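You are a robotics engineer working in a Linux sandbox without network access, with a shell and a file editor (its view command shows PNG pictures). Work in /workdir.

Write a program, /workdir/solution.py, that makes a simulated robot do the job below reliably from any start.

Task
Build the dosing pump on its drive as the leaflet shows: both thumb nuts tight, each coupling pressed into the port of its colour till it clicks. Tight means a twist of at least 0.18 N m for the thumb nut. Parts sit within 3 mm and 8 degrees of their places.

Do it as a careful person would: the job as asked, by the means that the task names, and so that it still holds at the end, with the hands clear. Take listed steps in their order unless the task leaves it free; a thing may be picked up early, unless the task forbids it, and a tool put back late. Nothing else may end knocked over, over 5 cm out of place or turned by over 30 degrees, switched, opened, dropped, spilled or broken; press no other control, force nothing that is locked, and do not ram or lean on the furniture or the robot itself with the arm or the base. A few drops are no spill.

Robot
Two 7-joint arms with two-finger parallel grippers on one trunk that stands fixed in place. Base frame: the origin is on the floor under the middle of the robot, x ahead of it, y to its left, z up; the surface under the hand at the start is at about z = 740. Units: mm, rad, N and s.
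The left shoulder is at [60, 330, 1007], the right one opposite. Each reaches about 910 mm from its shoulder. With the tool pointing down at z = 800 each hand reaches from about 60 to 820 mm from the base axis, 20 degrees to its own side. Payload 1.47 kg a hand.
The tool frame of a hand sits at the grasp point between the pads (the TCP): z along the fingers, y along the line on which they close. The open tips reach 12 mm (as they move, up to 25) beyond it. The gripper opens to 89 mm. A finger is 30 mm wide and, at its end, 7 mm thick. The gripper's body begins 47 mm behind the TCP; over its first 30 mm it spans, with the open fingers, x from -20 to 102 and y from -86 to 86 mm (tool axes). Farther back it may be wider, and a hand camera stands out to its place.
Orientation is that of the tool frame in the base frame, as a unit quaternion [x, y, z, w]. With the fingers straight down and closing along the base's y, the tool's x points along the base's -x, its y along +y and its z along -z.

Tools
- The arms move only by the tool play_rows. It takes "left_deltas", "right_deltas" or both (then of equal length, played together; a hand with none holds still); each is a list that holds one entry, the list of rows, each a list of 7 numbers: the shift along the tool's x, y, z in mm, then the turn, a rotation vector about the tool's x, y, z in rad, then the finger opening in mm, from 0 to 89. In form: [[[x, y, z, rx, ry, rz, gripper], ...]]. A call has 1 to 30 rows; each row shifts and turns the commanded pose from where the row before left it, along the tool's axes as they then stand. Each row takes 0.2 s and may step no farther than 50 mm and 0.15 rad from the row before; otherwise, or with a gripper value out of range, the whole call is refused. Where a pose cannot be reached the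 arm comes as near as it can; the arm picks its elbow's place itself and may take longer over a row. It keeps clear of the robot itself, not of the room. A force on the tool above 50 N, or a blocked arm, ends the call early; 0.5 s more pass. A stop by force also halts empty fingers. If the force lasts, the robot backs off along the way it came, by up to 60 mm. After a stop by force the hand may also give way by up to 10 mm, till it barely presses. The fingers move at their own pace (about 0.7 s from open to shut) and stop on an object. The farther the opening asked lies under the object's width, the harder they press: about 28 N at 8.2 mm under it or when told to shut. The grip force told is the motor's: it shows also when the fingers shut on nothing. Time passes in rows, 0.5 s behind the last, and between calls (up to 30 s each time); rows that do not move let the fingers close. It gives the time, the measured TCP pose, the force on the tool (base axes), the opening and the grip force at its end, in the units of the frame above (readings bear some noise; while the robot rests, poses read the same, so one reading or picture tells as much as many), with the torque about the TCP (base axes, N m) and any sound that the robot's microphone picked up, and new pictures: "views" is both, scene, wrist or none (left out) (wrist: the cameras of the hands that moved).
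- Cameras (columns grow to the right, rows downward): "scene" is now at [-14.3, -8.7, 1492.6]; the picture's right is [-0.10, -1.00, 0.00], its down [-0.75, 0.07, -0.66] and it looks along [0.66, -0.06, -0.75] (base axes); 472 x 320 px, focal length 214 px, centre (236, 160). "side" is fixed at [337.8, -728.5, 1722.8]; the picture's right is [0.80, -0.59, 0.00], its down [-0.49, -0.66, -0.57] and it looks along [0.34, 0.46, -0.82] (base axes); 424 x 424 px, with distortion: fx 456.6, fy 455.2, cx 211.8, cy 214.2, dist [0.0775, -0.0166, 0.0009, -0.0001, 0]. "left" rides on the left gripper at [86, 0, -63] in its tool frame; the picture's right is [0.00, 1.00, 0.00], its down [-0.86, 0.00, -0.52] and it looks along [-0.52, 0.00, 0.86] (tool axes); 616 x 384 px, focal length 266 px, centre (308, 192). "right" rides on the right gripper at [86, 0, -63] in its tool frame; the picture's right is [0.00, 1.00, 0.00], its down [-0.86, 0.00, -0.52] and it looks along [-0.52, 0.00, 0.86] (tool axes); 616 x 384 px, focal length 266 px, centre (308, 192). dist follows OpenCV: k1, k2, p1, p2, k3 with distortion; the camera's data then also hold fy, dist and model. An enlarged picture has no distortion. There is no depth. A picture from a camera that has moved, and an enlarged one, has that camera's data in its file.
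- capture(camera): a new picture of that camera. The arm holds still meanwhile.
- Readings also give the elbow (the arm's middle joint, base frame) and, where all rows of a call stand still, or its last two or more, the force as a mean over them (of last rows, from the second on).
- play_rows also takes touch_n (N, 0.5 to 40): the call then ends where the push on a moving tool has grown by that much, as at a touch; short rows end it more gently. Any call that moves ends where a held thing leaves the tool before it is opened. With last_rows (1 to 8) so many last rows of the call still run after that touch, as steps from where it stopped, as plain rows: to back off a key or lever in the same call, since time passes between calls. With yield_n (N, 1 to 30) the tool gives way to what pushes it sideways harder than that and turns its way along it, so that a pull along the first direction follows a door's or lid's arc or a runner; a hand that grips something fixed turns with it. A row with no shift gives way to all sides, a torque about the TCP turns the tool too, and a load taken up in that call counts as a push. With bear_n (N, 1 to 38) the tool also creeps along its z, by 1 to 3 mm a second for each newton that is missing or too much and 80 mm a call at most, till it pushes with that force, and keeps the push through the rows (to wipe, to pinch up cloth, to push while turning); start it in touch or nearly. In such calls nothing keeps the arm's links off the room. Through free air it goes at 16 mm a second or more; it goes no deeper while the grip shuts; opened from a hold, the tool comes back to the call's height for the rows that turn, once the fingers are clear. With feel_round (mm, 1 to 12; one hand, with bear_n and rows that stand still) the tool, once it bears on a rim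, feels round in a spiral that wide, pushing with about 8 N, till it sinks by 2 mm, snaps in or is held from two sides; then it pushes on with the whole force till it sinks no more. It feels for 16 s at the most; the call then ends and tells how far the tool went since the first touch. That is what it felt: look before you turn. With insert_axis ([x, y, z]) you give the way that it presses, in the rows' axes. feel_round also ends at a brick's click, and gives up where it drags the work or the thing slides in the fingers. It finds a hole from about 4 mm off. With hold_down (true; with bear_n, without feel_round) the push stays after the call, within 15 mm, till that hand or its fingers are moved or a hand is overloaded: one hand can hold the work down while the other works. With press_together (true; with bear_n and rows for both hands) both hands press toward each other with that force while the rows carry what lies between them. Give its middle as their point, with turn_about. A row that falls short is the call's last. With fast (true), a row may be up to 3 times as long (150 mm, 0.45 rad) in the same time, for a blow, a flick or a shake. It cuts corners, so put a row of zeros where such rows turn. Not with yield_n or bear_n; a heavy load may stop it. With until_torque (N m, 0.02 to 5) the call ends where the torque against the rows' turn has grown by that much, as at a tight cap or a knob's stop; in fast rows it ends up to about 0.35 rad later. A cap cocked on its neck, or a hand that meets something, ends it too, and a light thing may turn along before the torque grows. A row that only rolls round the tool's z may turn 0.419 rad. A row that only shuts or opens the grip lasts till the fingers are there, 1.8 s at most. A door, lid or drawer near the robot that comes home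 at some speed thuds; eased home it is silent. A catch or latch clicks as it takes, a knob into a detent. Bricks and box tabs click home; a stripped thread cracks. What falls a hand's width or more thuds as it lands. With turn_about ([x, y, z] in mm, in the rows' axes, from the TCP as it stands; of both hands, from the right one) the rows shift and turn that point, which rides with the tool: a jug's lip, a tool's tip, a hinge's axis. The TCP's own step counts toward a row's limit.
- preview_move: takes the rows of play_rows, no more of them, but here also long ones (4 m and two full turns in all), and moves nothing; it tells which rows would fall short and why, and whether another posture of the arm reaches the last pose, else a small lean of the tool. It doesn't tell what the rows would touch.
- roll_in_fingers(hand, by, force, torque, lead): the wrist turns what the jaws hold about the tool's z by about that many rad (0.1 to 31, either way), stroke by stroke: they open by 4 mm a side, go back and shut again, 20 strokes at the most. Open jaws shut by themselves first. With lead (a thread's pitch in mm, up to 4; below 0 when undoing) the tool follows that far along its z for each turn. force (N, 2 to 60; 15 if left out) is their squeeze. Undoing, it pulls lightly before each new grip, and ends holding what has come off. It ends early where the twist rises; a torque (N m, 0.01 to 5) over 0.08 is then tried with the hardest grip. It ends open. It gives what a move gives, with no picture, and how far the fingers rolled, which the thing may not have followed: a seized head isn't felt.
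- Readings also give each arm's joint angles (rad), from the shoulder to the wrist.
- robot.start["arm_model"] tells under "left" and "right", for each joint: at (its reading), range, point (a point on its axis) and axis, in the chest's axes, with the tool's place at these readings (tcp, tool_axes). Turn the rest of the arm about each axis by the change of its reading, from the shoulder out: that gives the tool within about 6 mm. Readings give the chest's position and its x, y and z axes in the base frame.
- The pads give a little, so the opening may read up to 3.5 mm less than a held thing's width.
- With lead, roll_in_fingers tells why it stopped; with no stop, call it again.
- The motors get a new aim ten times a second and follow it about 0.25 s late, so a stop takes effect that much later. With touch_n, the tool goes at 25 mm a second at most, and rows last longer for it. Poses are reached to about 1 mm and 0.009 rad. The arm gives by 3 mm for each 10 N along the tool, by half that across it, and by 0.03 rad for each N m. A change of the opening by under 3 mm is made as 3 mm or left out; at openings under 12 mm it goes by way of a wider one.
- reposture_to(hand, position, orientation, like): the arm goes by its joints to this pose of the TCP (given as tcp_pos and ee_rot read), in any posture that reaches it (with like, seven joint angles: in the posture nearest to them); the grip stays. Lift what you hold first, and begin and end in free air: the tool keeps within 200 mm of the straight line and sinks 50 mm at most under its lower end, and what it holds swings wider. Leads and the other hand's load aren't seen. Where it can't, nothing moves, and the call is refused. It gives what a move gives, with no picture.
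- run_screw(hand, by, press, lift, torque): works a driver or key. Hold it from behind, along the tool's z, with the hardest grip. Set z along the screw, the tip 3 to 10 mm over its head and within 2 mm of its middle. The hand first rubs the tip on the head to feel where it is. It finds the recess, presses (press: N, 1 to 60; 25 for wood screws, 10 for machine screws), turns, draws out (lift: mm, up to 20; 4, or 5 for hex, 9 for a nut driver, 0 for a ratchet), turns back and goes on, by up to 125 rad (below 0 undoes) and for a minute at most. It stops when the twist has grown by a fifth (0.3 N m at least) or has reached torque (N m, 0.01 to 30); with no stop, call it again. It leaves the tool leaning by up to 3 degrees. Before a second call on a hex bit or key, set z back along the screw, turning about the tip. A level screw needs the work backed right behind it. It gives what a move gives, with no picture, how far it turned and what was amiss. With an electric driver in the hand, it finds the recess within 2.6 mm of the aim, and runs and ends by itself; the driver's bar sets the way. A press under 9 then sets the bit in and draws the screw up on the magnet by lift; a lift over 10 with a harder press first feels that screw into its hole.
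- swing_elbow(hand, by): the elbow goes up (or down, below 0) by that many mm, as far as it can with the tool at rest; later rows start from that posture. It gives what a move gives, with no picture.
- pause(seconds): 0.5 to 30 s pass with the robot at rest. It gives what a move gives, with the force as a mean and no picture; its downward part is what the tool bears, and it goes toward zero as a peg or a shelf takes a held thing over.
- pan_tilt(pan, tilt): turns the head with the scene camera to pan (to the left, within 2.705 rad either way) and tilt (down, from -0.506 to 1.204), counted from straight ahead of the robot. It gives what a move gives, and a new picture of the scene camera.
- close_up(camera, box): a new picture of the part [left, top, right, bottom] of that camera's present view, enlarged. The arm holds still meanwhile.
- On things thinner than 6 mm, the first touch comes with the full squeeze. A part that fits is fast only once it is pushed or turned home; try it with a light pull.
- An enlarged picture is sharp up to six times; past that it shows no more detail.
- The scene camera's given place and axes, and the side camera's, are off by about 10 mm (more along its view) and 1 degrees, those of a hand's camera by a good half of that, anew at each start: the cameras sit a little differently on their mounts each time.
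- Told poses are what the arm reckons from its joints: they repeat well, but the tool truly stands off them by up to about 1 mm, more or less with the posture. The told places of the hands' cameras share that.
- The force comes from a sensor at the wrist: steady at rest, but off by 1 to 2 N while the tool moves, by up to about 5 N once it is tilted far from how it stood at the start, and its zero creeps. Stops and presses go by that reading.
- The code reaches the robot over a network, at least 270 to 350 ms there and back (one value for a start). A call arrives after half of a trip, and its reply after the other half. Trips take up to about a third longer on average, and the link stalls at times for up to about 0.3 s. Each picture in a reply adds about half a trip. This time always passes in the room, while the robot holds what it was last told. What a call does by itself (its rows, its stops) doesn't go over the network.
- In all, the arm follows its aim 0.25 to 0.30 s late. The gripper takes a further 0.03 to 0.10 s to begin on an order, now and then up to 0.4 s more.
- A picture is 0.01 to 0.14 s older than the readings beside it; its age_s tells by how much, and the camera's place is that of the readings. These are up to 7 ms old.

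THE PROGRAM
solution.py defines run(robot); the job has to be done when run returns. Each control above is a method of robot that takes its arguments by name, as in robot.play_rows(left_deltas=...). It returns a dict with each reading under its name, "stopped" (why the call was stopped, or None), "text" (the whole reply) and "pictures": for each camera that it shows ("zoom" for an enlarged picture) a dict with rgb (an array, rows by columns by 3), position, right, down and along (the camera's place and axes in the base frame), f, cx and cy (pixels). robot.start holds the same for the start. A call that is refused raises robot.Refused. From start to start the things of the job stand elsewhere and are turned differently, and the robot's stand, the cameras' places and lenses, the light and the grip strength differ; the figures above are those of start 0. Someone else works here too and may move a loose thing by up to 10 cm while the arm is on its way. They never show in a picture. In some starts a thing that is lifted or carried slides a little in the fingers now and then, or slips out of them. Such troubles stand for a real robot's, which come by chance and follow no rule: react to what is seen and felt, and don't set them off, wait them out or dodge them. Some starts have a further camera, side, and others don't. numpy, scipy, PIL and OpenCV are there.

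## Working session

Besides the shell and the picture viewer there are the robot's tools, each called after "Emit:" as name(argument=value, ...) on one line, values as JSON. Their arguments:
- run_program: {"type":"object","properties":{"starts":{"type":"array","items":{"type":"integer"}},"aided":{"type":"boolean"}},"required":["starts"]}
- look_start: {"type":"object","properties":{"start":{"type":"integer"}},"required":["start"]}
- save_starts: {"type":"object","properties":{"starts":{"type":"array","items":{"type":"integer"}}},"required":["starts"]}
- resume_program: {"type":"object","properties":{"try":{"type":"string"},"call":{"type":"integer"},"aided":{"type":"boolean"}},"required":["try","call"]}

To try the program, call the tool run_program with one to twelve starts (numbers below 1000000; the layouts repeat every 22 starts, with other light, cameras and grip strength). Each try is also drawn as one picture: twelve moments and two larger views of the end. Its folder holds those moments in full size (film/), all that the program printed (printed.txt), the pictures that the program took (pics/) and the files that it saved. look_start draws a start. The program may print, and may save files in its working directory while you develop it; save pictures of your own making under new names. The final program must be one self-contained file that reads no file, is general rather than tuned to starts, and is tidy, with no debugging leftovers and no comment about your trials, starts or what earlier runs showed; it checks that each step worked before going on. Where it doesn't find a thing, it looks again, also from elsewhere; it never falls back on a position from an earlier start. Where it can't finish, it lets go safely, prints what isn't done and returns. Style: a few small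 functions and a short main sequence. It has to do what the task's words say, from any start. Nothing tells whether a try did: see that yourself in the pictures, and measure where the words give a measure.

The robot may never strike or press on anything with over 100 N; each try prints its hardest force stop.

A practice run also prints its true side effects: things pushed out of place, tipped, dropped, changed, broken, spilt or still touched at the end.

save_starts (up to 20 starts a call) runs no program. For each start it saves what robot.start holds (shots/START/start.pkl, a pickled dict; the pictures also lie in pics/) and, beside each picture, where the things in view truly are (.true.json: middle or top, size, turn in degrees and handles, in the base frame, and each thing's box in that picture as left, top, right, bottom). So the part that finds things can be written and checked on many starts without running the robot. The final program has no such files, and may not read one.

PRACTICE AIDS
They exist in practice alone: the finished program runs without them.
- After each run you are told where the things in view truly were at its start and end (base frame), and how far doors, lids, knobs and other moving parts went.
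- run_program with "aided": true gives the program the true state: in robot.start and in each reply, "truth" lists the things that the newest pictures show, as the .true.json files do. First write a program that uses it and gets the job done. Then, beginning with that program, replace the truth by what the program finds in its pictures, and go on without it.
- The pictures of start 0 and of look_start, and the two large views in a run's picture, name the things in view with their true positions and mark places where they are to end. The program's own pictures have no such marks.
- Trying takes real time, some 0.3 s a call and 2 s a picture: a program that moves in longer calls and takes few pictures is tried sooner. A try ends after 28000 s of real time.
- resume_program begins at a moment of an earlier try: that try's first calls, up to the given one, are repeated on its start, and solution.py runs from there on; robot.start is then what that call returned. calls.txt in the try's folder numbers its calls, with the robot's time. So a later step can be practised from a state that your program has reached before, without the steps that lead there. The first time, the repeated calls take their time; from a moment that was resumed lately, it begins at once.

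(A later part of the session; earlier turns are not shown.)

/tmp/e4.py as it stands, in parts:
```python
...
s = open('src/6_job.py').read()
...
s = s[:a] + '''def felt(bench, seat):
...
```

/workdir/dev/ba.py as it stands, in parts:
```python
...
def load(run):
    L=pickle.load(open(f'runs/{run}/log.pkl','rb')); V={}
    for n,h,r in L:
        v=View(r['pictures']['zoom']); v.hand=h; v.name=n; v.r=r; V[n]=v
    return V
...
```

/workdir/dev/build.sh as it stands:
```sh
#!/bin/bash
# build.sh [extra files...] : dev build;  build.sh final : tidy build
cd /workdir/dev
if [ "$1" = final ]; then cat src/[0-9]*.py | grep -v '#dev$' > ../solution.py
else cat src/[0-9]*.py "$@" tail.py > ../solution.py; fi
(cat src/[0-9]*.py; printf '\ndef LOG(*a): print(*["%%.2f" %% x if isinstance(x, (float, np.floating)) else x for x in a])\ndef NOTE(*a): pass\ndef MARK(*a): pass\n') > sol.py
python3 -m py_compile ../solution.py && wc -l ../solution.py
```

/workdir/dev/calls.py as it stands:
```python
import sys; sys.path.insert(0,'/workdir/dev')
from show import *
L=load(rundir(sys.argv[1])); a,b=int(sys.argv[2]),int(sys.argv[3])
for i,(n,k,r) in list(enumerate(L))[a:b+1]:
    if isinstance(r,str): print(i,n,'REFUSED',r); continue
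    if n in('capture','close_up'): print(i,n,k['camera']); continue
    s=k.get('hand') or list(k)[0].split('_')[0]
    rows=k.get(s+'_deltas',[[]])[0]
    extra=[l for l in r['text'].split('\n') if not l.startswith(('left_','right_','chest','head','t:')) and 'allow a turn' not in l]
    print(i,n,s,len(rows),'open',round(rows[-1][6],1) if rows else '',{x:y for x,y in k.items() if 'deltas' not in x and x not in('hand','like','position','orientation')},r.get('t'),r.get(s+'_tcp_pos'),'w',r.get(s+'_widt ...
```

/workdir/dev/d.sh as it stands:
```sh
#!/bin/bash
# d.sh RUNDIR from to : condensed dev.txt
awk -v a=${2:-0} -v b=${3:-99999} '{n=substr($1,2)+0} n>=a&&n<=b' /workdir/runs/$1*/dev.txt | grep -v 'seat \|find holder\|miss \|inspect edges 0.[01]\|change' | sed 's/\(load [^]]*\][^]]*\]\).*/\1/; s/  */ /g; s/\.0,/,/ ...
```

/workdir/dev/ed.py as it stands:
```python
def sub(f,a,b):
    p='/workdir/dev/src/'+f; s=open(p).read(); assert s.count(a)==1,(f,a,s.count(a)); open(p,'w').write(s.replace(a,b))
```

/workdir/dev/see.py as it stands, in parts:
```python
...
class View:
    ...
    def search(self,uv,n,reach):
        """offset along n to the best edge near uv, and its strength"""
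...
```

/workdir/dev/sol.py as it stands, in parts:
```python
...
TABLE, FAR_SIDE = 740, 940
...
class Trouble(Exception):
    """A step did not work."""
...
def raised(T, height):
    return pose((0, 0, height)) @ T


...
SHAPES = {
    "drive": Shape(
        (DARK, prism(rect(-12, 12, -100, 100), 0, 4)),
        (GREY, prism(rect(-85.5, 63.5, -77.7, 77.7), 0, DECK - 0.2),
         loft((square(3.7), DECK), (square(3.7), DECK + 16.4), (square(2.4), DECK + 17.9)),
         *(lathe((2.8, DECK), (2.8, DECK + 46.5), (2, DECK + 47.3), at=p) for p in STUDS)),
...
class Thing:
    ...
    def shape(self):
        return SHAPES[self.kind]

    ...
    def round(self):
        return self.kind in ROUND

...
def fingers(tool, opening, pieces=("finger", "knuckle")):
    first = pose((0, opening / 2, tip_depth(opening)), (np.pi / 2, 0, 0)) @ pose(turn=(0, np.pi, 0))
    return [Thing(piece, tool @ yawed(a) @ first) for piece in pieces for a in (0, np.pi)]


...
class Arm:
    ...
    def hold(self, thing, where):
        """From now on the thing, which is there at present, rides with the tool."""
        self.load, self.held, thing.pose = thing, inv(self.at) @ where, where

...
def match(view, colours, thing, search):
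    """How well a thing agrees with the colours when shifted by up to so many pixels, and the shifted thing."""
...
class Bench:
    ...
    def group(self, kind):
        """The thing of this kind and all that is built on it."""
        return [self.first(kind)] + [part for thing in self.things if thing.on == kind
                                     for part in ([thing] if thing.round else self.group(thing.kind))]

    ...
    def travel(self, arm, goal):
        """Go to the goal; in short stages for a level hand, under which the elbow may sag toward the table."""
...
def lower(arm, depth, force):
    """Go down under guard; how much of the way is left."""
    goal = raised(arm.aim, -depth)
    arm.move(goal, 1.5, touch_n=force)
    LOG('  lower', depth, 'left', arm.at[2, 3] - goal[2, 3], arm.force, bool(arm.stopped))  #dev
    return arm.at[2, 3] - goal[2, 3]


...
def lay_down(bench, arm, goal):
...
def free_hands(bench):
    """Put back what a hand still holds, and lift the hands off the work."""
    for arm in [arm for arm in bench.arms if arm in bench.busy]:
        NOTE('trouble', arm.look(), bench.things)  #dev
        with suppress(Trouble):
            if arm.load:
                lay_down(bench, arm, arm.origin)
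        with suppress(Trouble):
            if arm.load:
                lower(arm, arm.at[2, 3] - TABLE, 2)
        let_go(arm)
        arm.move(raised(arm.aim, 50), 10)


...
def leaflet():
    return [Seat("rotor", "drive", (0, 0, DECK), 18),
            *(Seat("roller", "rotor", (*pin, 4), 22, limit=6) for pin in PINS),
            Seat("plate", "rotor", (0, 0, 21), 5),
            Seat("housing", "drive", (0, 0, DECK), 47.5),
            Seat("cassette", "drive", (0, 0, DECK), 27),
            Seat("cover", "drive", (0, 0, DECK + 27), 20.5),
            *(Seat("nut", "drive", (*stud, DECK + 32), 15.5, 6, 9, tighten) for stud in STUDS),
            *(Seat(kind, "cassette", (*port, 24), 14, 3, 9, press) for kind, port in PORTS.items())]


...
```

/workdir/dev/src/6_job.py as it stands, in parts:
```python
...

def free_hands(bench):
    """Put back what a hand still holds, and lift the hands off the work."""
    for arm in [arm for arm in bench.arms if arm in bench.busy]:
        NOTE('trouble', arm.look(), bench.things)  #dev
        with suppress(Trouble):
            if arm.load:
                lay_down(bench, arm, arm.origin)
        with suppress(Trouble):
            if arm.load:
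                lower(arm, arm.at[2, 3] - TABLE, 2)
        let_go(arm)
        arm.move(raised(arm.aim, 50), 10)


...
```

```bash
cd /workdir && W=150 dev/d.sh 069_start131 210 382 | grep -v 'find outlet\|find inlet'; cat dev/x_drop.py
```

```text
[210] inspect edges 0.5 colours 0.6 height -0.96
[210] nut [553.8 40.6 748.2] right cost 0.7 width 25.7 lean 0.0 direct
[213] seen 1.5 [553.2 39.7 748.1] [-0.5 -0.9 -0.1]
[213] find nut [(1.55, [553, 40, 748], 1), (1.32, [553, 41, 751], 1), (1.21, [554, 38, 753], 0), (1.19, [551, 38, 749], -1)]
[215] grip 25.2 25.7 [0.3 0.2 0.6]
[217] load 0.4 [-0.3 -0.3 0.5] [ 0.0 -0.0 -0. ]
[218] TROUBLE the nut slipped out of the fingers
[229] find nut [(1.28, [585, -9, 753], 0), (0.8, [587, -10, 751], 1), (0.75, [585, -2, 749], -1), (0.73, [587, -6, 748], 1)]
[229] nut [789.5 134.7 748.2] left cost 1.9 width 25.7 lean 15.0 direct
[234] seen 1.5 [789.4 134.3 748.6] [-0.1 -0.3 0.4]
[234] find nut [(1.59, [789, 134, 749], 1), (1.25, [790, 136, 751], 1), (1.16, [788, 135, 749], -1), (1.13, [787, 135, 753], 0), (0.86, [795, -15, 751
[236] grip 25.5 25.7 [ 0.5 -0.3 0.6]
[238] load 0.6 [-0.7 0.0 0.8] [-0.1 -0.1 0. ]
[241] load 0.5 [ 0.1 0.0 -0.0] [ 0.0 -0.0 -0. ]
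[243] lower 14.9 left 5.7 [ 0.3 -0.6 0.5] True
[243] seated 8.81
[244] pushed 8.7 [ 0.4 -0.1 11.4]
[246] load 0.5 [-0.2 -0.2 -0.0] [ 0.1 -0.5 0. ]
[250] inspect edges 0.5 colours 0.9 height 8.85
[256] lower 25 left -0.2 [-0.4 -0.5 0.4] False
[257] roll [ 611. -151.9 862.2] [-0.3 -0.6 0.5] ['t: 667.4', 'fingers rolled: 18.5', 'strokes: 7']
[258] roll [ 610.2 -152. 859.8] [-0.5 -0.1 0.5] ['t: 728.1', 'fingers rolled: 15.708', 'strokes: 6']
[259] roll [ 610.1 -151.7 859.3] [-0.9 -0.5 0.3] ['t: 752.2', 'fingers rolled: 2.688', 'strokes: 3', 'stopped: the twist at the wrist rose to the torq
[262] inspect edges 0.4 colours 0.9 height 0.42
[262] nut [584.5 -9.4 752.6] right cost 3.3 width 25.7 lean 0.0 direct
[265] seen 1.5 [584.5 -10.0 752.5] [-0.0 -0.5 -0.1]
[265] find nut [(1.53, [585, -10, 753], 0), (1.24, [586, -10, 748], 1), (1.16, [586, -8, 751], 1), (1.12, [582, -11, 749], -1)]
[267] grip 24.7 25.7 [-0.6 -0.2 0.3]
[269] load 0.5 [-0.1 -0.4 0.0] [0.0 0.9 0. ]
[281] load 0.4 [ 0.1 -0.2 0.4] [-0.1 0.8 -0. ]
[283] lower 14.8 left 14.5 [0.6 1.6 3.7] True
[283] seated 17.62
[284] feel 9.6 [0.7 2.1 4. ] ['t: 798.2', "right joints allow a turn about the tool's z of: [5.411, -1.396]", 'the right tool went since the first tou
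[285] pushed 9.4 [ 2.5 2. 11. ]
[286] NOT ON 9.52
[291] load 0.4 [-0.0 0.3 0.2] [-0.0 0.3 -0. ]
[293] lower 14.7 left 14.3 [0.3 1.2 3.5] True
[293] seated 17.58
[294] feel 9.6 [1. 1.4 3.7] ['t: 814.8', "right joints allow a turn about the tool's z of: [5.411, -1.396]", 'the right tool went since the first touc
[295] pushed 9.5 [ 2.3 1.8 11.9]
[296] NOT ON 9.67
[301] load 0.4 [-0.1 -0.0 -0.3] [0.2 0.5 0. ]
[303] lower 14.5 left 13.1 [0.6 1.7 3.2] True
[303] seated 16.60
[304] feel 9.2 [1. 1.8 3.9] ['t: 831.6', "right joints allow a turn about the tool's z of: [5.411, -1.396]", 'the right tool went since the first touc
[305] pushed 9.2 [ 1.1 1.5 11.6]
[306] NOT ON 9.18
[307] TROUBLE the nut does not go on
[310] lower 15 left 1.3 [-0.2 0. 0.6] True
[339] find nut [(1.18, [586, -9, 753], 0), (1.04, [589, -9, 751], 1), (1.03, [588, -8, 749], 1), (0.92, [585, -9, 749], -1), (0.45, [678, -251, 753], 
[340] nut [585.7 -9.2 752.6] left cost 4.1 width 25.7 lean 15.0 direct
[344] seen 1.7 [585.5 -9.5 752.9] [-0.2 -0.2 0.3 ]
[344] find nut [(1.69, [586, -9, 753], 0), (1.42, [586, -9, 749], 1), (1.37, [585, -8, 751], 1), (1.15, [581, -11, 749], -1)]
[346] grip 25.2 25.7 [ 0.2 -0.3 0. ]
[348] load 0.6 [0.0 0.2 1.0] [-0.3 0.1 -0. ]
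[357] load 0.6 [ 0.1 -0.4 -0.2] [ 0.0 -1.9 -0. ]
[359] lower 15.0 left 6.7 [0.7 0.1 0.1] True
[359] seated 9.74
[360] pushed 9.6 [ 0.4 1.1 12.8]
[361] feel 9.3 [-4.5 4.7 7.8] ['t: 979.2', "left joints allow a turn about the tool's z of: [5.236, -0.873]", 'the left tool went since the first touc
[362] pushed 9.3 [ 0.7 0.3 11.1]
[363] NOT ON 9.43
[365] TROUBLE the nut slipped out of the fingers
[374] inspect edges 0.4 colours 0.9 height 6.87
[377] lower 25 left -1.0 [-0.3 -0.1 0.8] False
[378] roll [ 610.1 -268.1 859. ] [-0.2 -0.4 0. ] ['t: 1079.1', 'fingers rolled: 18.85', 'strokes: 7']
[379] roll [ 609.9 -268. 857.5] [-0.1 0. -0.4] ['t: 1140.2', 'fingers rolled: 15.708', 'strokes: 6']
[380] roll [ 610.2 -267.6 857. ] [-0.1 0. -0.1] ['t: 1165.0', 'fingers rolled: 2.321', 'strokes: 3', 'stopped: the twist at the wrist rose to the torq

import os as _os
_align, _leaflet, _survey0 = align, leaflet, Bench.survey
TRIES = 5
class _Quit(Exception): pass
_S = {}
def leaflet():
    seed = int(abs(sum(REC.start['left_joint angles']) * 1e3 + REC.start['pictures']['left']['rgb'].sum() if 'left' in REC.start.get('pictures', {}) else _time.time())) % 100000
    _S['rng'] = np.random.default_rng(seed + SALT)
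    kinds = DROP[seed % len(DROP)]
    _S['left'] = dict(kinds)
    LOG('HARNESS', kinds, _os.getcwd())
    L = _leaflet()
    return L[:max(i for i, s in enumerate(L) if s.kind in kinds) + 1]
def align(bench, arm, seat, turn):
    if _S['left'].get(seat.kind, 0) > 0:
        _S['left'][seat.kind] -= 1
        route = bench.route(arm, seat.goals(bench, seat.entry + 8)[turn] @ inv(arm.held))
        mids = np.array([apply(T @ arm.held, arm.load.shape.middle) for T in route])
        d = norm((mids - mids[-1])[:, :2], axis=1)
        want = _S['rng'].uniform(*RANGE[seat.kind])
        k = max(0, int(np.argmax(d <= want)) - 1)
        rows = arm.rows(route[:k + 5])
        for r in rows[arm.name + '_deltas'][0][k:]: r[6] = arm.width + 14
        R = rows[arm.name + '_deltas'][0]
        arm.opening, kind, arm.load = arm.width + 14, arm.load.kind, None
        for part in ([R[:-25], R[-25:]] if len(R) > 30 else [R]):
            arm.note(arm.robot.play_rows(**{arm.name + '_deltas': [part]}))
        LOG('DROP', kind, want, mids[k])
        raise Trouble('dropped %d' % want)
    _align(bench, arm, seat, turn)
def _sv(s, *w, **k):
    _survey0(s, *w, **k)
    if len(w) == 1 and s.missing(w[0]):
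        raise _Quit('LOST ' + w[0])
Bench.survey = _sv
RANGE = {'rotor': (0, 115), 'plate': (0, 105), 'housing': (0, 140), 'cassette': (0, 130), 'cover': (0, 130)}
```

```bash
cd /workdir && cat > /tmp/nuth.py <<'E'
import glob,re
for f in sorted(glob.glob('runs/0[4-6]*/dev.txt')):
    cur=None
    out=[]
    for l in open(f):
        m=re.match(r'\[(\d+)\] (\S+( coupling)?) \[.*(direct|relay)',l)
        if m:
            cur=m.group(2)
            if cur=='nut': out.append([m.group(1)])
            continue
        if cur=='nut':
            for key,pat in (('s',r'seated (\S+)'),('p',r'pushed (\S+)'),('f',r' feel (\S+)'),('NO',r'NOT ON (\S+)'),('i',r'inspect.*height (\S+)'),('T',r'TROUBLE (.*)'),('R',r'roll.*(torque asked)')):
                m=re.search(pat,l)
                if m: out[-1].append(key+('' if key=='R' else m.group(1)[:22] if key=='T' else '%.1f'%float(m.group(1))))
    for o in out:
        hs=[float(x[1:]) for x in o[1:] if x[0] in 'spf']
        if any(x[0] in 'NT' for x in o) and hs or hs and hs[-1]>8: print(f.split('/')[1],' '.join(o))
E
python3 /tmp/nuth.py | cut -c1-220
```

```text
043_start24 32 s13.8 p13.4 f8.1 i-1.7 Tthe nut does not sit i i-0.9
043_start24 84 s13.6 p13.4 f-2.7 i-1.6 Tthe nut does not sit i i-1.2
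043_start24 184 s6.3 i5.4 R i-0.2 Tcannot find the nut i13.0 Tcannot find the nut i-1.0 Tcannot find the nut i-1.0 Tcannot find the nut i-0.8 Tcannot find the nut i14.8 Tcannot find the nut i-0.9 Tcannot find the nut i14
044_start24 74 s17.1 f9.6 p9.5 i7.1 R i-0.3
052_start37 213 s8.5 i6.0 R i-0.7
052_start39 304 s5.2 i6.3 R i-0.1 Tno hand gets at the nu i16.0 Tno hand gets at the nu i12.2 Tno hand gets at the nu i12.1 Tno hand gets at the nu i17.6 Tno hand gets at the nu i11.8 Tno hand gets at the nu i12.8 Tno ha
069_start131 229 s8.8 p8.8 i8.8 R i0.4
069_start131 262 s17.6 f9.6 p9.5 NO9.5 s17.6 f9.7 p9.6 NO9.7 s16.6 f9.3 p9.2 NO9.2 Tthe nut does not go on i18.3
069_start131 340 s9.7 p9.7 f9.4 p9.4 NO9.4 Tthe nut slipped out of i6.9 R i-0.5
069_start65 221 s15.3 f7.9 i11.5 Tthe nut does not sit i i6.4 R i-0.2 Tno hand gets at the in
```

```bash
cd /workdir/dev && PYTHONPATH=. python3 - <<'E'
from ed import sub
sub('6_job.py','''    """Put back what a hand still holds, and lift the hands off the work."""''','''    """Put back what a hand still holds, as if it hung low in the fingers, and lift the hands off the work."""''')
sub('6_job.py','''                lay_down(bench, arm, arm.origin)
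''','''                arm.hold(arm.load, raised(arm.load.pose, -arm.load.shape.radius))
                bench.travel(arm, arm.origin @ inv(arm.held))
''')
sub('6_job.py','''                lower(arm, arm.at[2, 3] - TABLE, 2)''','''                lower(arm, arm.at[2, 3] - TABLE, 3)''')
sub('6_job.py','15.5, 6, 9, tighten)','15.5, 6, 10.5, tighten)')
E
cat > x_back.py <<'E'

_align, _S = align, set()
def align(bench, arm, seat, turn):
    _align(bench, arm, seat, turn)
    if seat.kind not in _S:
        _S.add(seat.kind)
        raise Trouble('forced put-back')
E
./build.sh x_back.py; cd /workdir; OMP_NUM_THREADS=1 python3 -c "
import sys; sys.path.append('dev')
from sol import *
print({k:round(float(s.radius),1) for k,s in SHAPES.items()})"; cat dev/src/4_find.py
```

```text
1723 ../solution.py
{'drive': 134.8, 'rotor': 47.1, 'roller': 14.9, 'plate': 34.6, 'housing': 85.7, 'cassette': 76.8, 'cover': 85.2, 'nut': 20.0, 'inlet coupling': 26.2, 'outlet coupling': 26.2, 'holder': 55.0, 'leaflet': 256.7, 'finger': 28.0, 'knuckle': 34.7}


# ---------------------------------------------------------------- finding things

# How well a colour class that is seen (columns) agrees with one that is expected (rows).
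AGREE = np.array([[0, 0, 0, 0, 0, 0, 0],
                  [0.3, 1, -1, -1, -1, -1, -1],
                  [0, -1, 1, 0.4, -1, -1, -1],
                  [0, -1, 0.3, 1, -1, -1, -1],
                  [0, -1, 0, 0, 1, -1, -1],
                  [0, -1, 0, 0, -1, 1, 0],
                  [0, -1, 0, -0.5, -1, 0, 1],
                  [0, 0.6, -1, 1, -1, -1, -1]])
# The least score of a thing that is found, and the least share of edges of a part that is made out.
SURE, MADE_OUT = 0.88, 0.27
# For each kind, large ones first: how many there are, the colours to spot it by, the turn that leaves it alike.
KINDS = {"drive": (1, [GREY], 360), "leaflet": (1, [GREY], 360), "housing": (1, [BLUE], 360),
         "cassette": (1, [RED], 360), "cover": (1, [DARK], 360), "holder": (1, [GREY], 180),
         "rotor": (1, [DARK, GREY], 90), "plate": (1, [GREY], 90), "inlet coupling": (1, [BLUE], 360),
         "outlet coupling": (1, [RED], 360), "nut": (2, [DARK, GREY], 0), "roller": (4, [ORANGE], 0)}
RANDOM = np.random.default_rng(0)
# Turns that only the edges tell apart.
LOOK_ALIKE = {"drive": range(0, 360, 90), "rotor": range(-44, 45, 8), "lying nut": range(0, 360, 20)}


def resting(kind):
    """The ways a thing of this kind comes to rest on a flat top, the usual one first."""
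    tips = {"roller": (0, 90), "nut": (0, 90, 48, 180), **dict.fromkeys(PORTS, (90,))}.get(kind, (0,))
    poses = [pose(turn=(0, a * DEG, 0)) @ pose(-SHAPES[kind].middle * (0, 0, 1)) for a in tips]
    return [raised(T, -apply(T, SHAPES[kind].points)[:, 2].min()) for T in poses]


def unexplained(view, known, kind=None):
    """The view's colour classes without what the fingers and the known things cover.

    If a kind is given, the pump's parts count as ground, and its colours are kept where they are not theirs too.
    """
    def painted(things):
        return reduce(lambda below, above: np.where(above, above, below), (view.paint(thing)[0] for thing in things))

    def near(mask):
        return cv2.dilate(np.uint8(mask), np.ones((3, 3))) > 0

    colours, ground = view.colours, [thing for thing in known if kind and thing.kind != "leaflet"]
    if ground:
        expected = painted(ground)
        colours = np.where(near(expected), WOOD, colours)
        for colour in np.unique(SHAPES[kind].colours):
            colours = np.where(view.colours == colour, np.where(near(expected == colour), NONE, colour), colours)
    return np.where(near(painted(thing for thing in [*known, *view.fingers] if thing not in ground)), NONE, colours)


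def shows(view, thing, others):
    """The share of a thing's visible skin that has the thing's colours in the view."""
    step = len(thing.shape.skin) // 1500 + 1
    skin, colours = thing.shape.skin[::step], thing.shape.colours[::step]
    seen = view.in_sight(thing, skin, others)
    x, y = view.pixels(apply(thing.pose, skin[seen])).round().astype(int).T
    weight = np.bincount(colours[seen])[colours[seen]] ** -0.5
    return np.maximum(AGREE[colours[seen], view.colours[y, x]], 0) @ weight / (weight.sum() + 1e-9)


def match(view, colours, thing, search):
    """How well a thing agrees with the colours when shifted by up to so many pixels, and the shifted thing."""
    image, shown = view.paint(thing)
    inner, outer = (cv2.dilate(image, np.ones((n, n))) > 0 for n in (5, 11))
    image[outer & ~inner] = WOOD
    y, x = (v[::len(v) // 400 + 1] for v in np.nonzero(image))
    if len(x) < 20:
        return 0, thing
    expected = image[y, x]
    weight = np.bincount(expected)[expected] ** -0.5
    shifts = np.array(list(product(range(-search, search + 1, search // 8 + 1), repeat=2)))
    seen = np.pad(colours, search)[y + search + shifts[:, 1:], x + search + shifts[:, :1]]
    scores = AGREE[expected, seen] @ weight / weight.sum()
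    shift = shifts[scores > scores.max() - 0.01].mean(0)
    place = view.on_plane(view.pixels(thing.middle) + shift, thing.middle[2])
    return scores.max() * shown, thing.moved(pose(place - thing.middle))


def best(results):
    return max(results, key=lambda result: result[0])


def spot(kind, rest, view, colours, ground):
    """Everything in a view that might be a thing of this kind resting that way on the ground, with its score."""
    _, classes, alike = KINDS[kind]
    _, _, stats, centres = cv2.connectedComponentsWithStats(np.uint8(np.isin(colours, classes)))
    patch = apply(rest, SHAPES[kind].skin[np.isin(SHAPES[kind].colours, classes)])
    footprint = np.unique(patch[:, :2].round(), axis=0)
    anchor = np.r_[footprint.mean(0), np.percentile(patch[:, 2], 70)]
    turns = range(0, 360 if Thing(kind, rest).lying else alike or 1, 10)
    for area, centre in zip(stats[1:, cv2.CC_STAT_AREA], centres[1:]):
        ray = view.on_plane(centre, np.arange(TABLE + 110, TABLE - 1, -1)[:, None] + anchor[2])
        level = ground[cells(ray)][np.argmax(ground[cells(ray)] >= ray[:, 2] - anchor[2] - 0.5)]
        place = view.on_plane(centre, level + anchor[2])
        scale = view.f / max(1, (place - view.eye) @ view.pose[:3, 2])
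        if place[0] < FAR_SIDE and 0.3 < area / scale ** 2 / len(footprint) < 3.5:
            tries = [Thing(kind, yawed(a * DEG, place) @ pose(-anchor) @ rest) for a in turns]
            yield best(match(view, colours, thing, int(area ** 0.5 / 4) + 2) for thing in tries)


def settle(thing, views, others, reaches=(5, 4, 3, 2, 1.5, 1), level=True):
    """The share of a thing's edges found in the views, and the thing fitted to them, on a level top or freely."""
    spread = (5, 5, *((0.3, 1e-3, 1e-3) if level else (5, 0.2, 0.2)), 1e-3 if thing.round and not thing.lying else 0.2)
    motion, found = fit([(view, thing) for view in views], pose(thing.middle), spread, reaches, others)
    return found, thing.moved(motion)


def rate(thing, views, maps, known):
    """How well a thing, once fitted, agrees with the views in its edges and colours, and the fitted thing."""
    rated = []
    for turn in LOOK_ALIKE.get(f"lying {thing.kind}" if thing.lying else thing.kind, [0]):
        found, fitted = settle(thing.moved(turned_about(thing.middle, (0, 0, turn * DEG))), views, known)
        scores = [match(*pair, fitted, 1)[0] for pair in zip(views, maps)]
        rated.append((found + max(scores) + min(0, *scores), fitted))
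    return best(rated)


def distinct(results):
    """The scored things, the best first, without those that stand in the place of a better one."""
    kept = []
    for score, thing in sorted(results, key=lambda result: -result[0]):
        if all(norm(thing.middle - other.middle) > 12 for _, other in kept):
            kept.append((score, thing))
    return kept


def candidates(kind, views, known, on_things):
    """What might be a thing of this kind beside the known ones, or also on them, with its score."""
    maps = [unexplained(view, known, kind if on_things else None) for view in views]
    ground, = relief(known if on_things else [], TABLE, [0])
    rated = []
    for n, rest in enumerate(resting(kind)):
        spotted = [result for pair in zip(views, maps) for result in spot(kind, rest, *pair, ground)]
        for _, thing in distinct(result for result in spotted if result[0] > 0.3):
            score, thing = rate(thing, views, maps, known)
            rated.append((score - 0.05 * (n > 0) - any(thing.inside(other) for other in known), thing))
    LOG('  find', kind, [(round(float(s), 2), t.middle.round().tolist(), round(t.pose[2, 2])) for s, t in sorted(rated, key=lambda r: -r[0])][:7])  #dev
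    return rated


def find(kind, views, known, on_things=False):
    """The further things of this kind that the views show, the clearest first."""
    return [thing for score, thing in distinct(candidates(kind, views, known, on_things)) if score > SURE]


def find_near(thing, arm, others):
    """The thing as an arm's camera shows it; weaker evidence will do where it is expected."""
    views, on_things = [arm.look(apply(thing.pose, thing.shape.box), 25), arm.look()], thing.middle[2] > TABLE + 20
    if thing.askew or on_things and not thing.round:
        found, seen = best(settle(thing, views, others, np.geomspace(reach, 1, 6), level=False) for reach in (2, 5))
        LOG('  seen free', found, seen.middle, seen.middle - thing.middle)  #dev
        for v in views: NOTE('hover', v, [seen] + others)  #dev
        if found > MADE_OUT:
            return seen
    maps = [unexplained(view, others, thing.kind if on_things else None) for view in views]
    score, seen = rate(thing, views, maps, others)
    LOG('  seen', score, seen.middle, seen.middle - thing.middle)  #dev
    rated = [(score + 0.1, seen), *candidates(thing.kind, views, others, on_things)]
    score, seen = best((score + 0.25 * (norm(seen.middle - thing.middle) < 6), seen) for score, seen in rated)
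    for v in views: NOTE('hover', v, [seen] + others)  #dev
    if score < SURE:
        raise Trouble(f"the {thing.kind} is not where it was")
    return seen


def find_leaflet(views, drive):
    """The leaflet stands somewhere behind the drive, and mostly outside the views."""
    leaflet, maps = Thing("leaflet", drive.pose @ pose((235, 0, 0))), [unexplained(v, [drive]) for v in views]
    for search in (64, 24, 7):
        leaflet = best(match(*pair, leaflet, search) for pair in zip(views, maps))[1]
    return settle(leaflet, views, [], (20, 15, 10, 8, 6, 4, 3))[1]


# ---------------------------------------------------------------- finding a large part that fell

# The least likeness of a part that is found.
ALIKE = 0.4


def edge_distances(view, known):
    """For eight directions, how many mm each pixel is from an edge along it that no known thing accounts for."""
    image = np.uint8(cv2.GaussianBlur(np.sqrt(view.rgb + 8.0) * 15, (0, 0), 1))
    free = np.uint8(unexplained(view, [thing for thing in known if thing.kind == "leaflet"]) > 0)
    for thing in known:
        free[view.index(view.pixels(apply(thing.pose, thing.shape.points[view.visible(thing, known)])))] = 0
    scale = view.f / (view.eye[2] - TABLE)
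    edges = cv2.Canny(image, 12, 30, L2gradient=True) * (cv2.distanceTransform(free, cv2.DIST_L2, 3) >= 2 * scale)
    along = -np.square(cv2.Sobel(image, cv2.CV_32F, 1, 0) + 1j * cv2.Sobel(image, cv2.CV_32F, 0, 1)).sum(2)
    gaps = [(edges == 0) | (abs(np.angle(along / np.exp(2j * np.pi * n / 8))) > 40 * DEG) for n in range(8)]
    return np.array([cv2.distanceTransform(np.uint8(gap), cv2.DIST_L2, 3).clip(0, 999) for gap in gaps]) / scale


def likeness(shape, poses, sights, ground, slack):
    """For many poses of a shape, how well it agrees with the views in colours and outline and rests on the ground."""
    groups = [np.flatnonzero(shape.colours == colour) for colour in np.unique(shape.colours)]
    skin = np.concatenate([group[::int((len(group) * len(shape.skin)) ** 0.5 / 120) + 1] for group in groups])
    edges = np.cumsum(shape.lengths * shape.crease)
    edges = np.searchsorted(edges, np.linspace(1, edges[-1] - 1, 150))
    body, score = apply_each(poses, shape.skin[skin]), 0
    for view, colours, distances in sights:
        eyes, pixels = apply_each(inv(poses), view.eye[None])[:, 0], view.pixels(body)
        agreement = AGREE[shape.colours[skin], colours[view.index(pixels)]] * view.within(pixels)
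        score += np.average(agreement, axis=1, weights=(eyes @ shape.outward[skin].T > 0) + 1e-3)
        a, b = (eyes @ n[edges].T > (n * shape.points)[edges].sum(1) for n in shape.normals)
        pixels, ahead = (view.pixels(apply_each(poses, (shape.points + k * shape.tangents)[edges])) for k in (0, 0.1))
        way = np.round(np.angle((ahead - pixels) @ (1, 1j)) * 8 / np.pi).astype(int) % 8
        hits = view.within(pixels) / (1 + (distances[(way, *view.index(pixels))] / slack) ** 2)
        score += ((4 * hits - 1) * (a != b)).mean(1)
    gaps = body[..., 2] - ground[cells(body)]
    return score / len(sights) - 2 * (gaps < -2).mean(1) - np.maximum(gaps.min(1) - 3, 0) / 100


def guesses(shape, sights, near, n=400):
    """Random poses, many of them fairly level, that put a point of a shape on a pixel of its colour near a place."""
    for (view, left_over, _), colour in product(sights, np.unique(shape.colours)):
        for pixels in (np.argwhere(colours == colour)[:, ::-1] for colours in (left_over, view.colours)):
            spots = view.on_plane(pixels, RANDOM.uniform(TABLE, TABLE + 120, (len(pixels), 1)))
            spots = RANDOM.choice(np.vstack([near, spots[norm((spots - near)[:, :2], axis=1) < 250]]), n)
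            turns = Rotation.from_quat(RANDOM.normal(0, RANDOM.lognormal((0, 0.7), 1, (n, 2)).repeat(2, 1)))
            points = RANDOM.choice(shape.skin[shape.colours == colour], n)
            yield from map(pose, spots - turns.apply(points), turns.as_rotvec())


def right_way_round(thing, views):
    """The housing is alike on both faces, and only fine edges tell on which side of the cassette its tube lies."""
    if thing.kind == "housing" and thing.pose[2, 2] < 0:
        return replace(thing, pose=thing.pose @ turned_about(thing.shape.middle, (np.pi, 0, 0)))
    if thing.kind == "cassette":
        twin = replace(thing, pose=thing.pose @ turned_about(np.array([-59, 0, 0]), (0, 0, np.pi)))
        return best(settle(either, views, [], (3, 2, 1.5, 1, 1), level=False) for either in (thing, twin))[1]
    return thing


def tumbled(kind, sights, ground, near):
    """How a part may lie near a place, any way up: the best guesses are varied and culled, ever more finely."""
    shape = SHAPES[kind]
    poses = np.array(list(guesses(shape, sights, near)))[:, None]
    for count, step in zip(np.geomspace(300, 4, 28).astype(int), np.geomspace(shape.radius / 5, 0.7, 28)):
        scores = likeness(shape, poses.reshape(-1, 4, 4), sights, ground, 1 + step / 2).reshape(poses.shape[:2])
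        kept = np.argsort(-scores.max(1))[:count]
        steps = RANDOM.normal(0, step, (min(2400 // count, 60), 6))
        steps *= RANDOM.random(steps.shape) < np.linspace(0, 1, len(steps))[:, None] ** 0.5
        poses = poses[kept, scores.argmax(1)[kept], None] @ np.array(
            [pose(step[:3]) @ turned_about(shape.middle, 2 * step[3:] / shape.radius) for step in steps])
    return right_way_round(Thing(kind, poses[0, 0]), [view for view, *_ in sights])


def nearest(views, place, count):
    """The numbers of the views that show a place best."""
    return np.argsort([norm(view.eye - place + (60, 0, 0)) for view in views])[:count]


def find_fallen(kind, views, known, near):
    """How a part most likely lies: level anywhere, or else any way up near a place; with its likeness."""
    def judged(thing, bonus):
        showing = [sight for sight in sights if sight[0].within(sight[0].pixels(thing.middle))] or sights
        return likeness(thing.shape, thing.pose[None], showing, ground, 1.5).item() + bonus, thing

    ground, = relief(known, TABLE, [0])
    sights = [(view, unexplained(view, known, kind), edge_distances(view, known)) for view in views]
    free = [judged(tumbled(kind, [sights[i] for i in nearest(views, near, 4)], ground, near), 0) for _ in range(3)]
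    level = [judged(thing, 0.15) for thing in find(kind, views, known, on_things=True)]
    LOG('  fallen', kind, [(round(float(s), 2), t.middle.round().tolist(), round(np.arccos(min(1, t.pose[2, 2])) / DEG)) for s, t in free + distinct(level)[:2]])  #dev
    return best(free + level)
```

Emit:
run_program(starts=[140])

```text
start 140: the program ran to its end; ended at 2269 s after 820 calls; force stops 1, the hardest at 50 N; side effects: none; picture: runs/070_start140/film.png
truly, at the start (base frame, mm): pump rotor middle [661.0, -54.0, 753.0], turned 6.0 degrees; pump roller middle [449.0, -190.0, 748.0], turned 138.0 degrees; pump roller middle [564.0, -77.0, 748.0], turned 3.0 degrees; pump roller middle [695.0, -240.0, 748.0], turned 6.0 degrees; pump roller middle [750.0, -144.0, 748.0], turned -49.0 degrees; rotor plate middle [611.0, 318.0, 750.0], turned -162.0 degrees; pump housing middle [496.0, -345.0, 753.0], turned -10.0 degrees; tube cassette middle [726.0, -622.0, 752.0], turned 158.0 degrees; pump cover middle [666.0, -442.0, 750.0], turned -77.0 degrees; thumb nut middle [646.0, 188.0, 749.0], turned -128.0 degrees; thumb nut middle [555.0, -9.0, 749.0], turned 136.0 degrees; inlet coupling middle [495.0, 194.0, 748.0], turned -104.0 degrees; outlet coupling middle [555.0, 201.0, 748.0], turned 48.0 degrees
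truly, at the end (base frame, mm): pump rotor middle [610.0, -210.0, 808.0], turned 0.0 degrees; pump roller middle [594.0, -194.0, 807.0], turned 103.0 degrees; pump roller middle [626.0, -194.0, 807.0], turned -30.0 degrees; pump roller middle [627.0, -226.0, 807.0], turned -38.0 degrees; pump roller middle [594.0, -227.0, 807.0], turned -124.0 degrees; rotor plate middle [610.0, -210.0, 826.0], turned 91.0 degrees; pump housing middle [615.0, -210.0, 808.0], turned -89.0 degrees; tube cassette middle [596.0, -210.0, 807.0], turned -90.0 degrees; pump cover middle [616.0, -210.0, 832.0], turned -90.0 degrees; thumb nut middle [610.0, -268.0, 835.0], turned -123.0 degrees; thumb nut middle [610.0, -152.0, 835.0], turned 125.0 degrees; inlet coupling middle [552.0, -181.0, 829.0], turned -177.0 degrees; outlet coupling middle [552.0, -241.0, 828.0], turned -176.0 degrees
rotor, try 1: forced put-back
roller, try 1: forced put-back
plate, try 1: forced put-back
housing, try 1: the housing slipped out of the fingers
housing, try 2: forced put-back
cassette, try 1: forced put-back
cover, try 1: forced put-back
nut, try 1: forced put-back
inlet coupling, try 1: forced put-back
outlet coupling, try 1: forced put-back
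calls 821 cpu 543
```

```bash
cd /workdir && grep -A1 'forced put-back' runs/070_start140/dev.txt | grep lower | cut -c1-100; dev/build.sh
```

```text
[46]   lower 77.20 left 29.38 [0.5 0.  0.4] True
[216]   lower 69.40 left 35.48 [2.  1.2 0.3] True
[329]   lower 120.10 left 35.28 [ 0.2 -0.3 -1.3] True
[397]   lower 119.20 left 38.20 [0.  0.1 0.4] True
[527]   lower 53.30 left 31.00 [-0.6  0.2  0.4] True
[614]   lower 28.00 left 26.99 [-0.7  0.2  0.4] True
1716 ../solution.py
```

```bash
cd /workdir && grep -A4 'forced put-back' runs/070_start140/dev.txt | grep -v seat| cut -c1-100 | grep -v find; OMP_NUM_THREADS=1 python3 dev/calls.py 070_140 603 617 | cut -c1-170
```

```text
[42] TROUBLE forced put-back
[46]   lower 77.20 left 29.38 [0.5 0.  0.4] True
[53]   inspect edges 0.02 colours 0.42 height 4.42
--
[110] TROUBLE forced put-back
[119]   inspect edges 0.09 colours 0.00 height 17.96
--
[212] TROUBLE forced put-back
[216]   lower 69.40 left 35.48 [2.  1.2 0.3] True
[225]   inspect edges 0.13 colours 0.25 height 0.23
--
[325] TROUBLE forced put-back
[329]   lower 120.10 left 35.28 [ 0.2 -0.3 -1.3] True
[336]   inspect edges 0.11 colours 0.05 height 28.60
--
[393] TROUBLE forced put-back
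[397]   lower 119.20 left 38.20 [0.  0.1 0.4] True
[404]   inspect edges 0.26 colours 0.22 height 17.43
--
[460] TROUBLE forced put-back
[469]   inspect edges 0.16 colours 0.35 height -0.82
--
[524] TROUBLE forced put-back
[527]   lower 53.30 left 31.00 [-0.6  0.2  0.4] True
[534]   inspect edges 0.05 colours 0.46 height 18.48
--
[611] TROUBLE forced put-back
[614]   lower 28.00 left 26.99 [-0.7  0.2  0.4] True
[624]   lower 28 left -0.77 [-0.7  0.3  0.3] False
--
[725] TROUBLE forced put-back
[740]   lower 28 left -0.19 [-0.4  0.3  0.4] False
[740]   felt -6.16 False
603 play_rows right 3 open 7.8 {} 1823.2 [508.0, 41.7, 810.2] w 16.8 g 22.0 F [-1.1, 0.4, 0.5]  []
604 play_rows right 3 open 7.8 {} 1824.7 [514.7, -10.7, 814.2] w 16.8 g 22.8 F [-1.0, 0.1, 0.1]  []
605 play_rows right 3 open 7.8 {} 1826.3 [521.8, -63.8, 840.7] w 16.8 g 22.2 F [-1.1, 0.1, -0.1]  []
606 play_rows right 3 open 7.8 {} 1827.7 [528.5, -116.8, 861.3] w 16.8 g 23.1 F [-0.9, 0.3, 0.4]  []
607 play_rows right 3 open 7.8 {} 1829.2 [534.4, -169.7, 870.7] w 16.8 g 22.3 F [-0.9, -0.1, -0.1]  []
608 play_rows right 2 open 7.8 {} 1830.4 [534.6, -169.8, 862.1] w 16.8 g 22.2 F [-1.0, 0.1, 0.2]  []
609 close_up right
610 capture right
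611 play_rows right 3 open 7.8 {'touch_n': 3} 1833.9 [533.5, -169.7, 854.7] w 16.8 g 22.6 F [-0.9, 0.0, 0.2]  []
612 capture right
613 play_rows right 23 open 7.8 {} 1840.2 [484.2, 157.8, 768.0] w 16.8 g 22.1 F [-0.7, 0.4, 0.1]  []
614 play_rows right 19 open 7.8 {'touch_n': 3} 1841.8 [484.7, 158.0, 767.5] w 16.8 g 22.2 F [-0.7, 0.2, 0.4]  ["stopped in row 4 (right hand): the force on the tool chang
615 play_rows right 3 open 22.8 {} 1843.4 [484.7, 158.1, 767.5] w 22.7 g 0.0 F [-0.9, 0.4, 0.0]  []
616 play_rows right 12 open 22.8 {'touch_n': 4} 1846.7 [484.6, 157.8, 812.5] w 22.7 g 0.0 F [-0.8, 0.4, 0.2]  []
617 play_rows right 6 open 22.8 {} 1848.7 [484.6, 157.7, 862.9] w 22.7 g 0.1 F [-0.8, 0.4, 0.1]  []
```

```bash
cd /workdir && for r in "110 115" "460 465" "725 730"; do OMP_NUM_THREADS=1 python3 dev/calls.py 070_140 $r | cut -c1-230; echo; done
```

```text
110 play_rows right 2 open 9.0 {'touch_n': 3} 302.6 [630.4, -191.5, 852.1] w 17.6 g 24.9 F [0.4, -0.1, 0.2]  []
111 capture right
112 play_rows right 17 open 9.0 {} 306.9 [548.2, -73.7, 819.0] w 7.6 g 0.0 F [0.4, 0.0, 0.1]  ['stopped in row 16 (right hand): the held thing left the tool; the commanded pose is now the measured one']
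113 play_rows right 3 open 13.6 {} 308.6 [548.2, -73.9, 818.9] w 13.7 g 0.1 F [0.2, -0.1, 0.0]  []
114 play_rows right 12 open 13.6 {'touch_n': 4} 311.8 [548.2, -74.3, 864.3] w 13.7 g 0.1 F [0.4, 0.0, -0.1]  []
115 play_rows right 6 open 13.6 {} 313.9 [548.3, -74.0, 914.8] w 13.7 g 0.0 F [0.2, -0.3, 0.0]  []

460 play_rows right 3 open 21.0 {'touch_n': 3} 1207.1 [608.4, -211.2, 876.9] w 30.0 g 22.2 F [-0.4, 0.1, -0.8]  []
461 capture right
462 play_rows right 18 open 21.0 {} 1211.5 [650.9, -404.8, 894.8] w 21.3 g 0.0 F [-0.1, 0.0, -0.2]  ['heard: thud', 'stopped in row 15 (right hand): the held thing left the tool; the commanded pose is now the measured one']
463 play_rows right 3 open 27.3 {} 1213.2 [651.0, -404.8, 895.0] w 27.2 g 0.0 F [-0.3, 0.1, -0.1]  []
464 play_rows right 12 open 27.3 {'touch_n': 4} 1216.4 [650.2, -404.9, 939.1] w 27.2 g 0.1 F [-0.4, 0.2, -0.3]  []
465 play_rows right 6 open 27.3 {} 1218.4 [650.3, -404.9, 989.1] w 27.2 g 0.1 F [-0.1, 0.1, -0.3]  []

725 play_rows left 2 open 7.8 {'touch_n': 3} 2061.9 [528.6, -246.2, 848.3] w 16.8 g 22.6 F [9.3, 0.9, 0.6]  []
726 capture left
727 play_rows left 30 open 7.8 {} 2069.4 [492.2, 106.5, 804.9] w 16.8 g 22.6 F [1.0, 0.3, -0.4]  []
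728 play_rows left 11 open 7.8 {} 2071.8 [536.5, 224.6, 804.7] w 7.6 g 0.1 F [1.4, 0.3, -0.4]  ['stopped in row 8 (left hand): the held thing left the tool; the commanded pose is now the measured one']
729 play_rows left 3 open 13.6 {} 2073.4 [536.4, 224.6, 804.8] w 13.7 g 0.1 F [1.4, 0.7, -0.6]  []
730 play_rows left 12 open 13.6 {'touch_n': 4} 2076.7 [536.5, 224.3, 848.9] w 13.7 g 0.1 F [1.3, 0.2, -0.8]  []
```

```bash
cd /workdir/dev && PYTHONPATH=. python3 - <<'E'
from ed import sub
sub('6_job.py','''def free_hands(bench):
    """Put back what a hand still holds, as if it hung low in the fingers, and lift the hands off the work."""''','''def carry_back(bench, arm):
    """Bring the held part over the place it was taken from, so high that it may hang any way in the fingers."""
    sag = arm.load.shape.radius
    goal = raised(arm.origin, sag) @ inv(arm.held)
    arm.hold(arm.load, raised(arm.load.pose, -sag))
    bench.travel(arm, goal)


def free_hands(bench):
    """Put back what a hand still holds, and lift the hands off the work."""''')
sub('6_job.py','''                arm.hold(arm.load, raised(arm.load.pose, -arm.load.shape.radius))
                bench.travel(arm, arm.origin @ inv(arm.held))
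''','''                carry_back(bench, arm)
''')
E
./build.sh
```

```text
1723 ../solution.py
```

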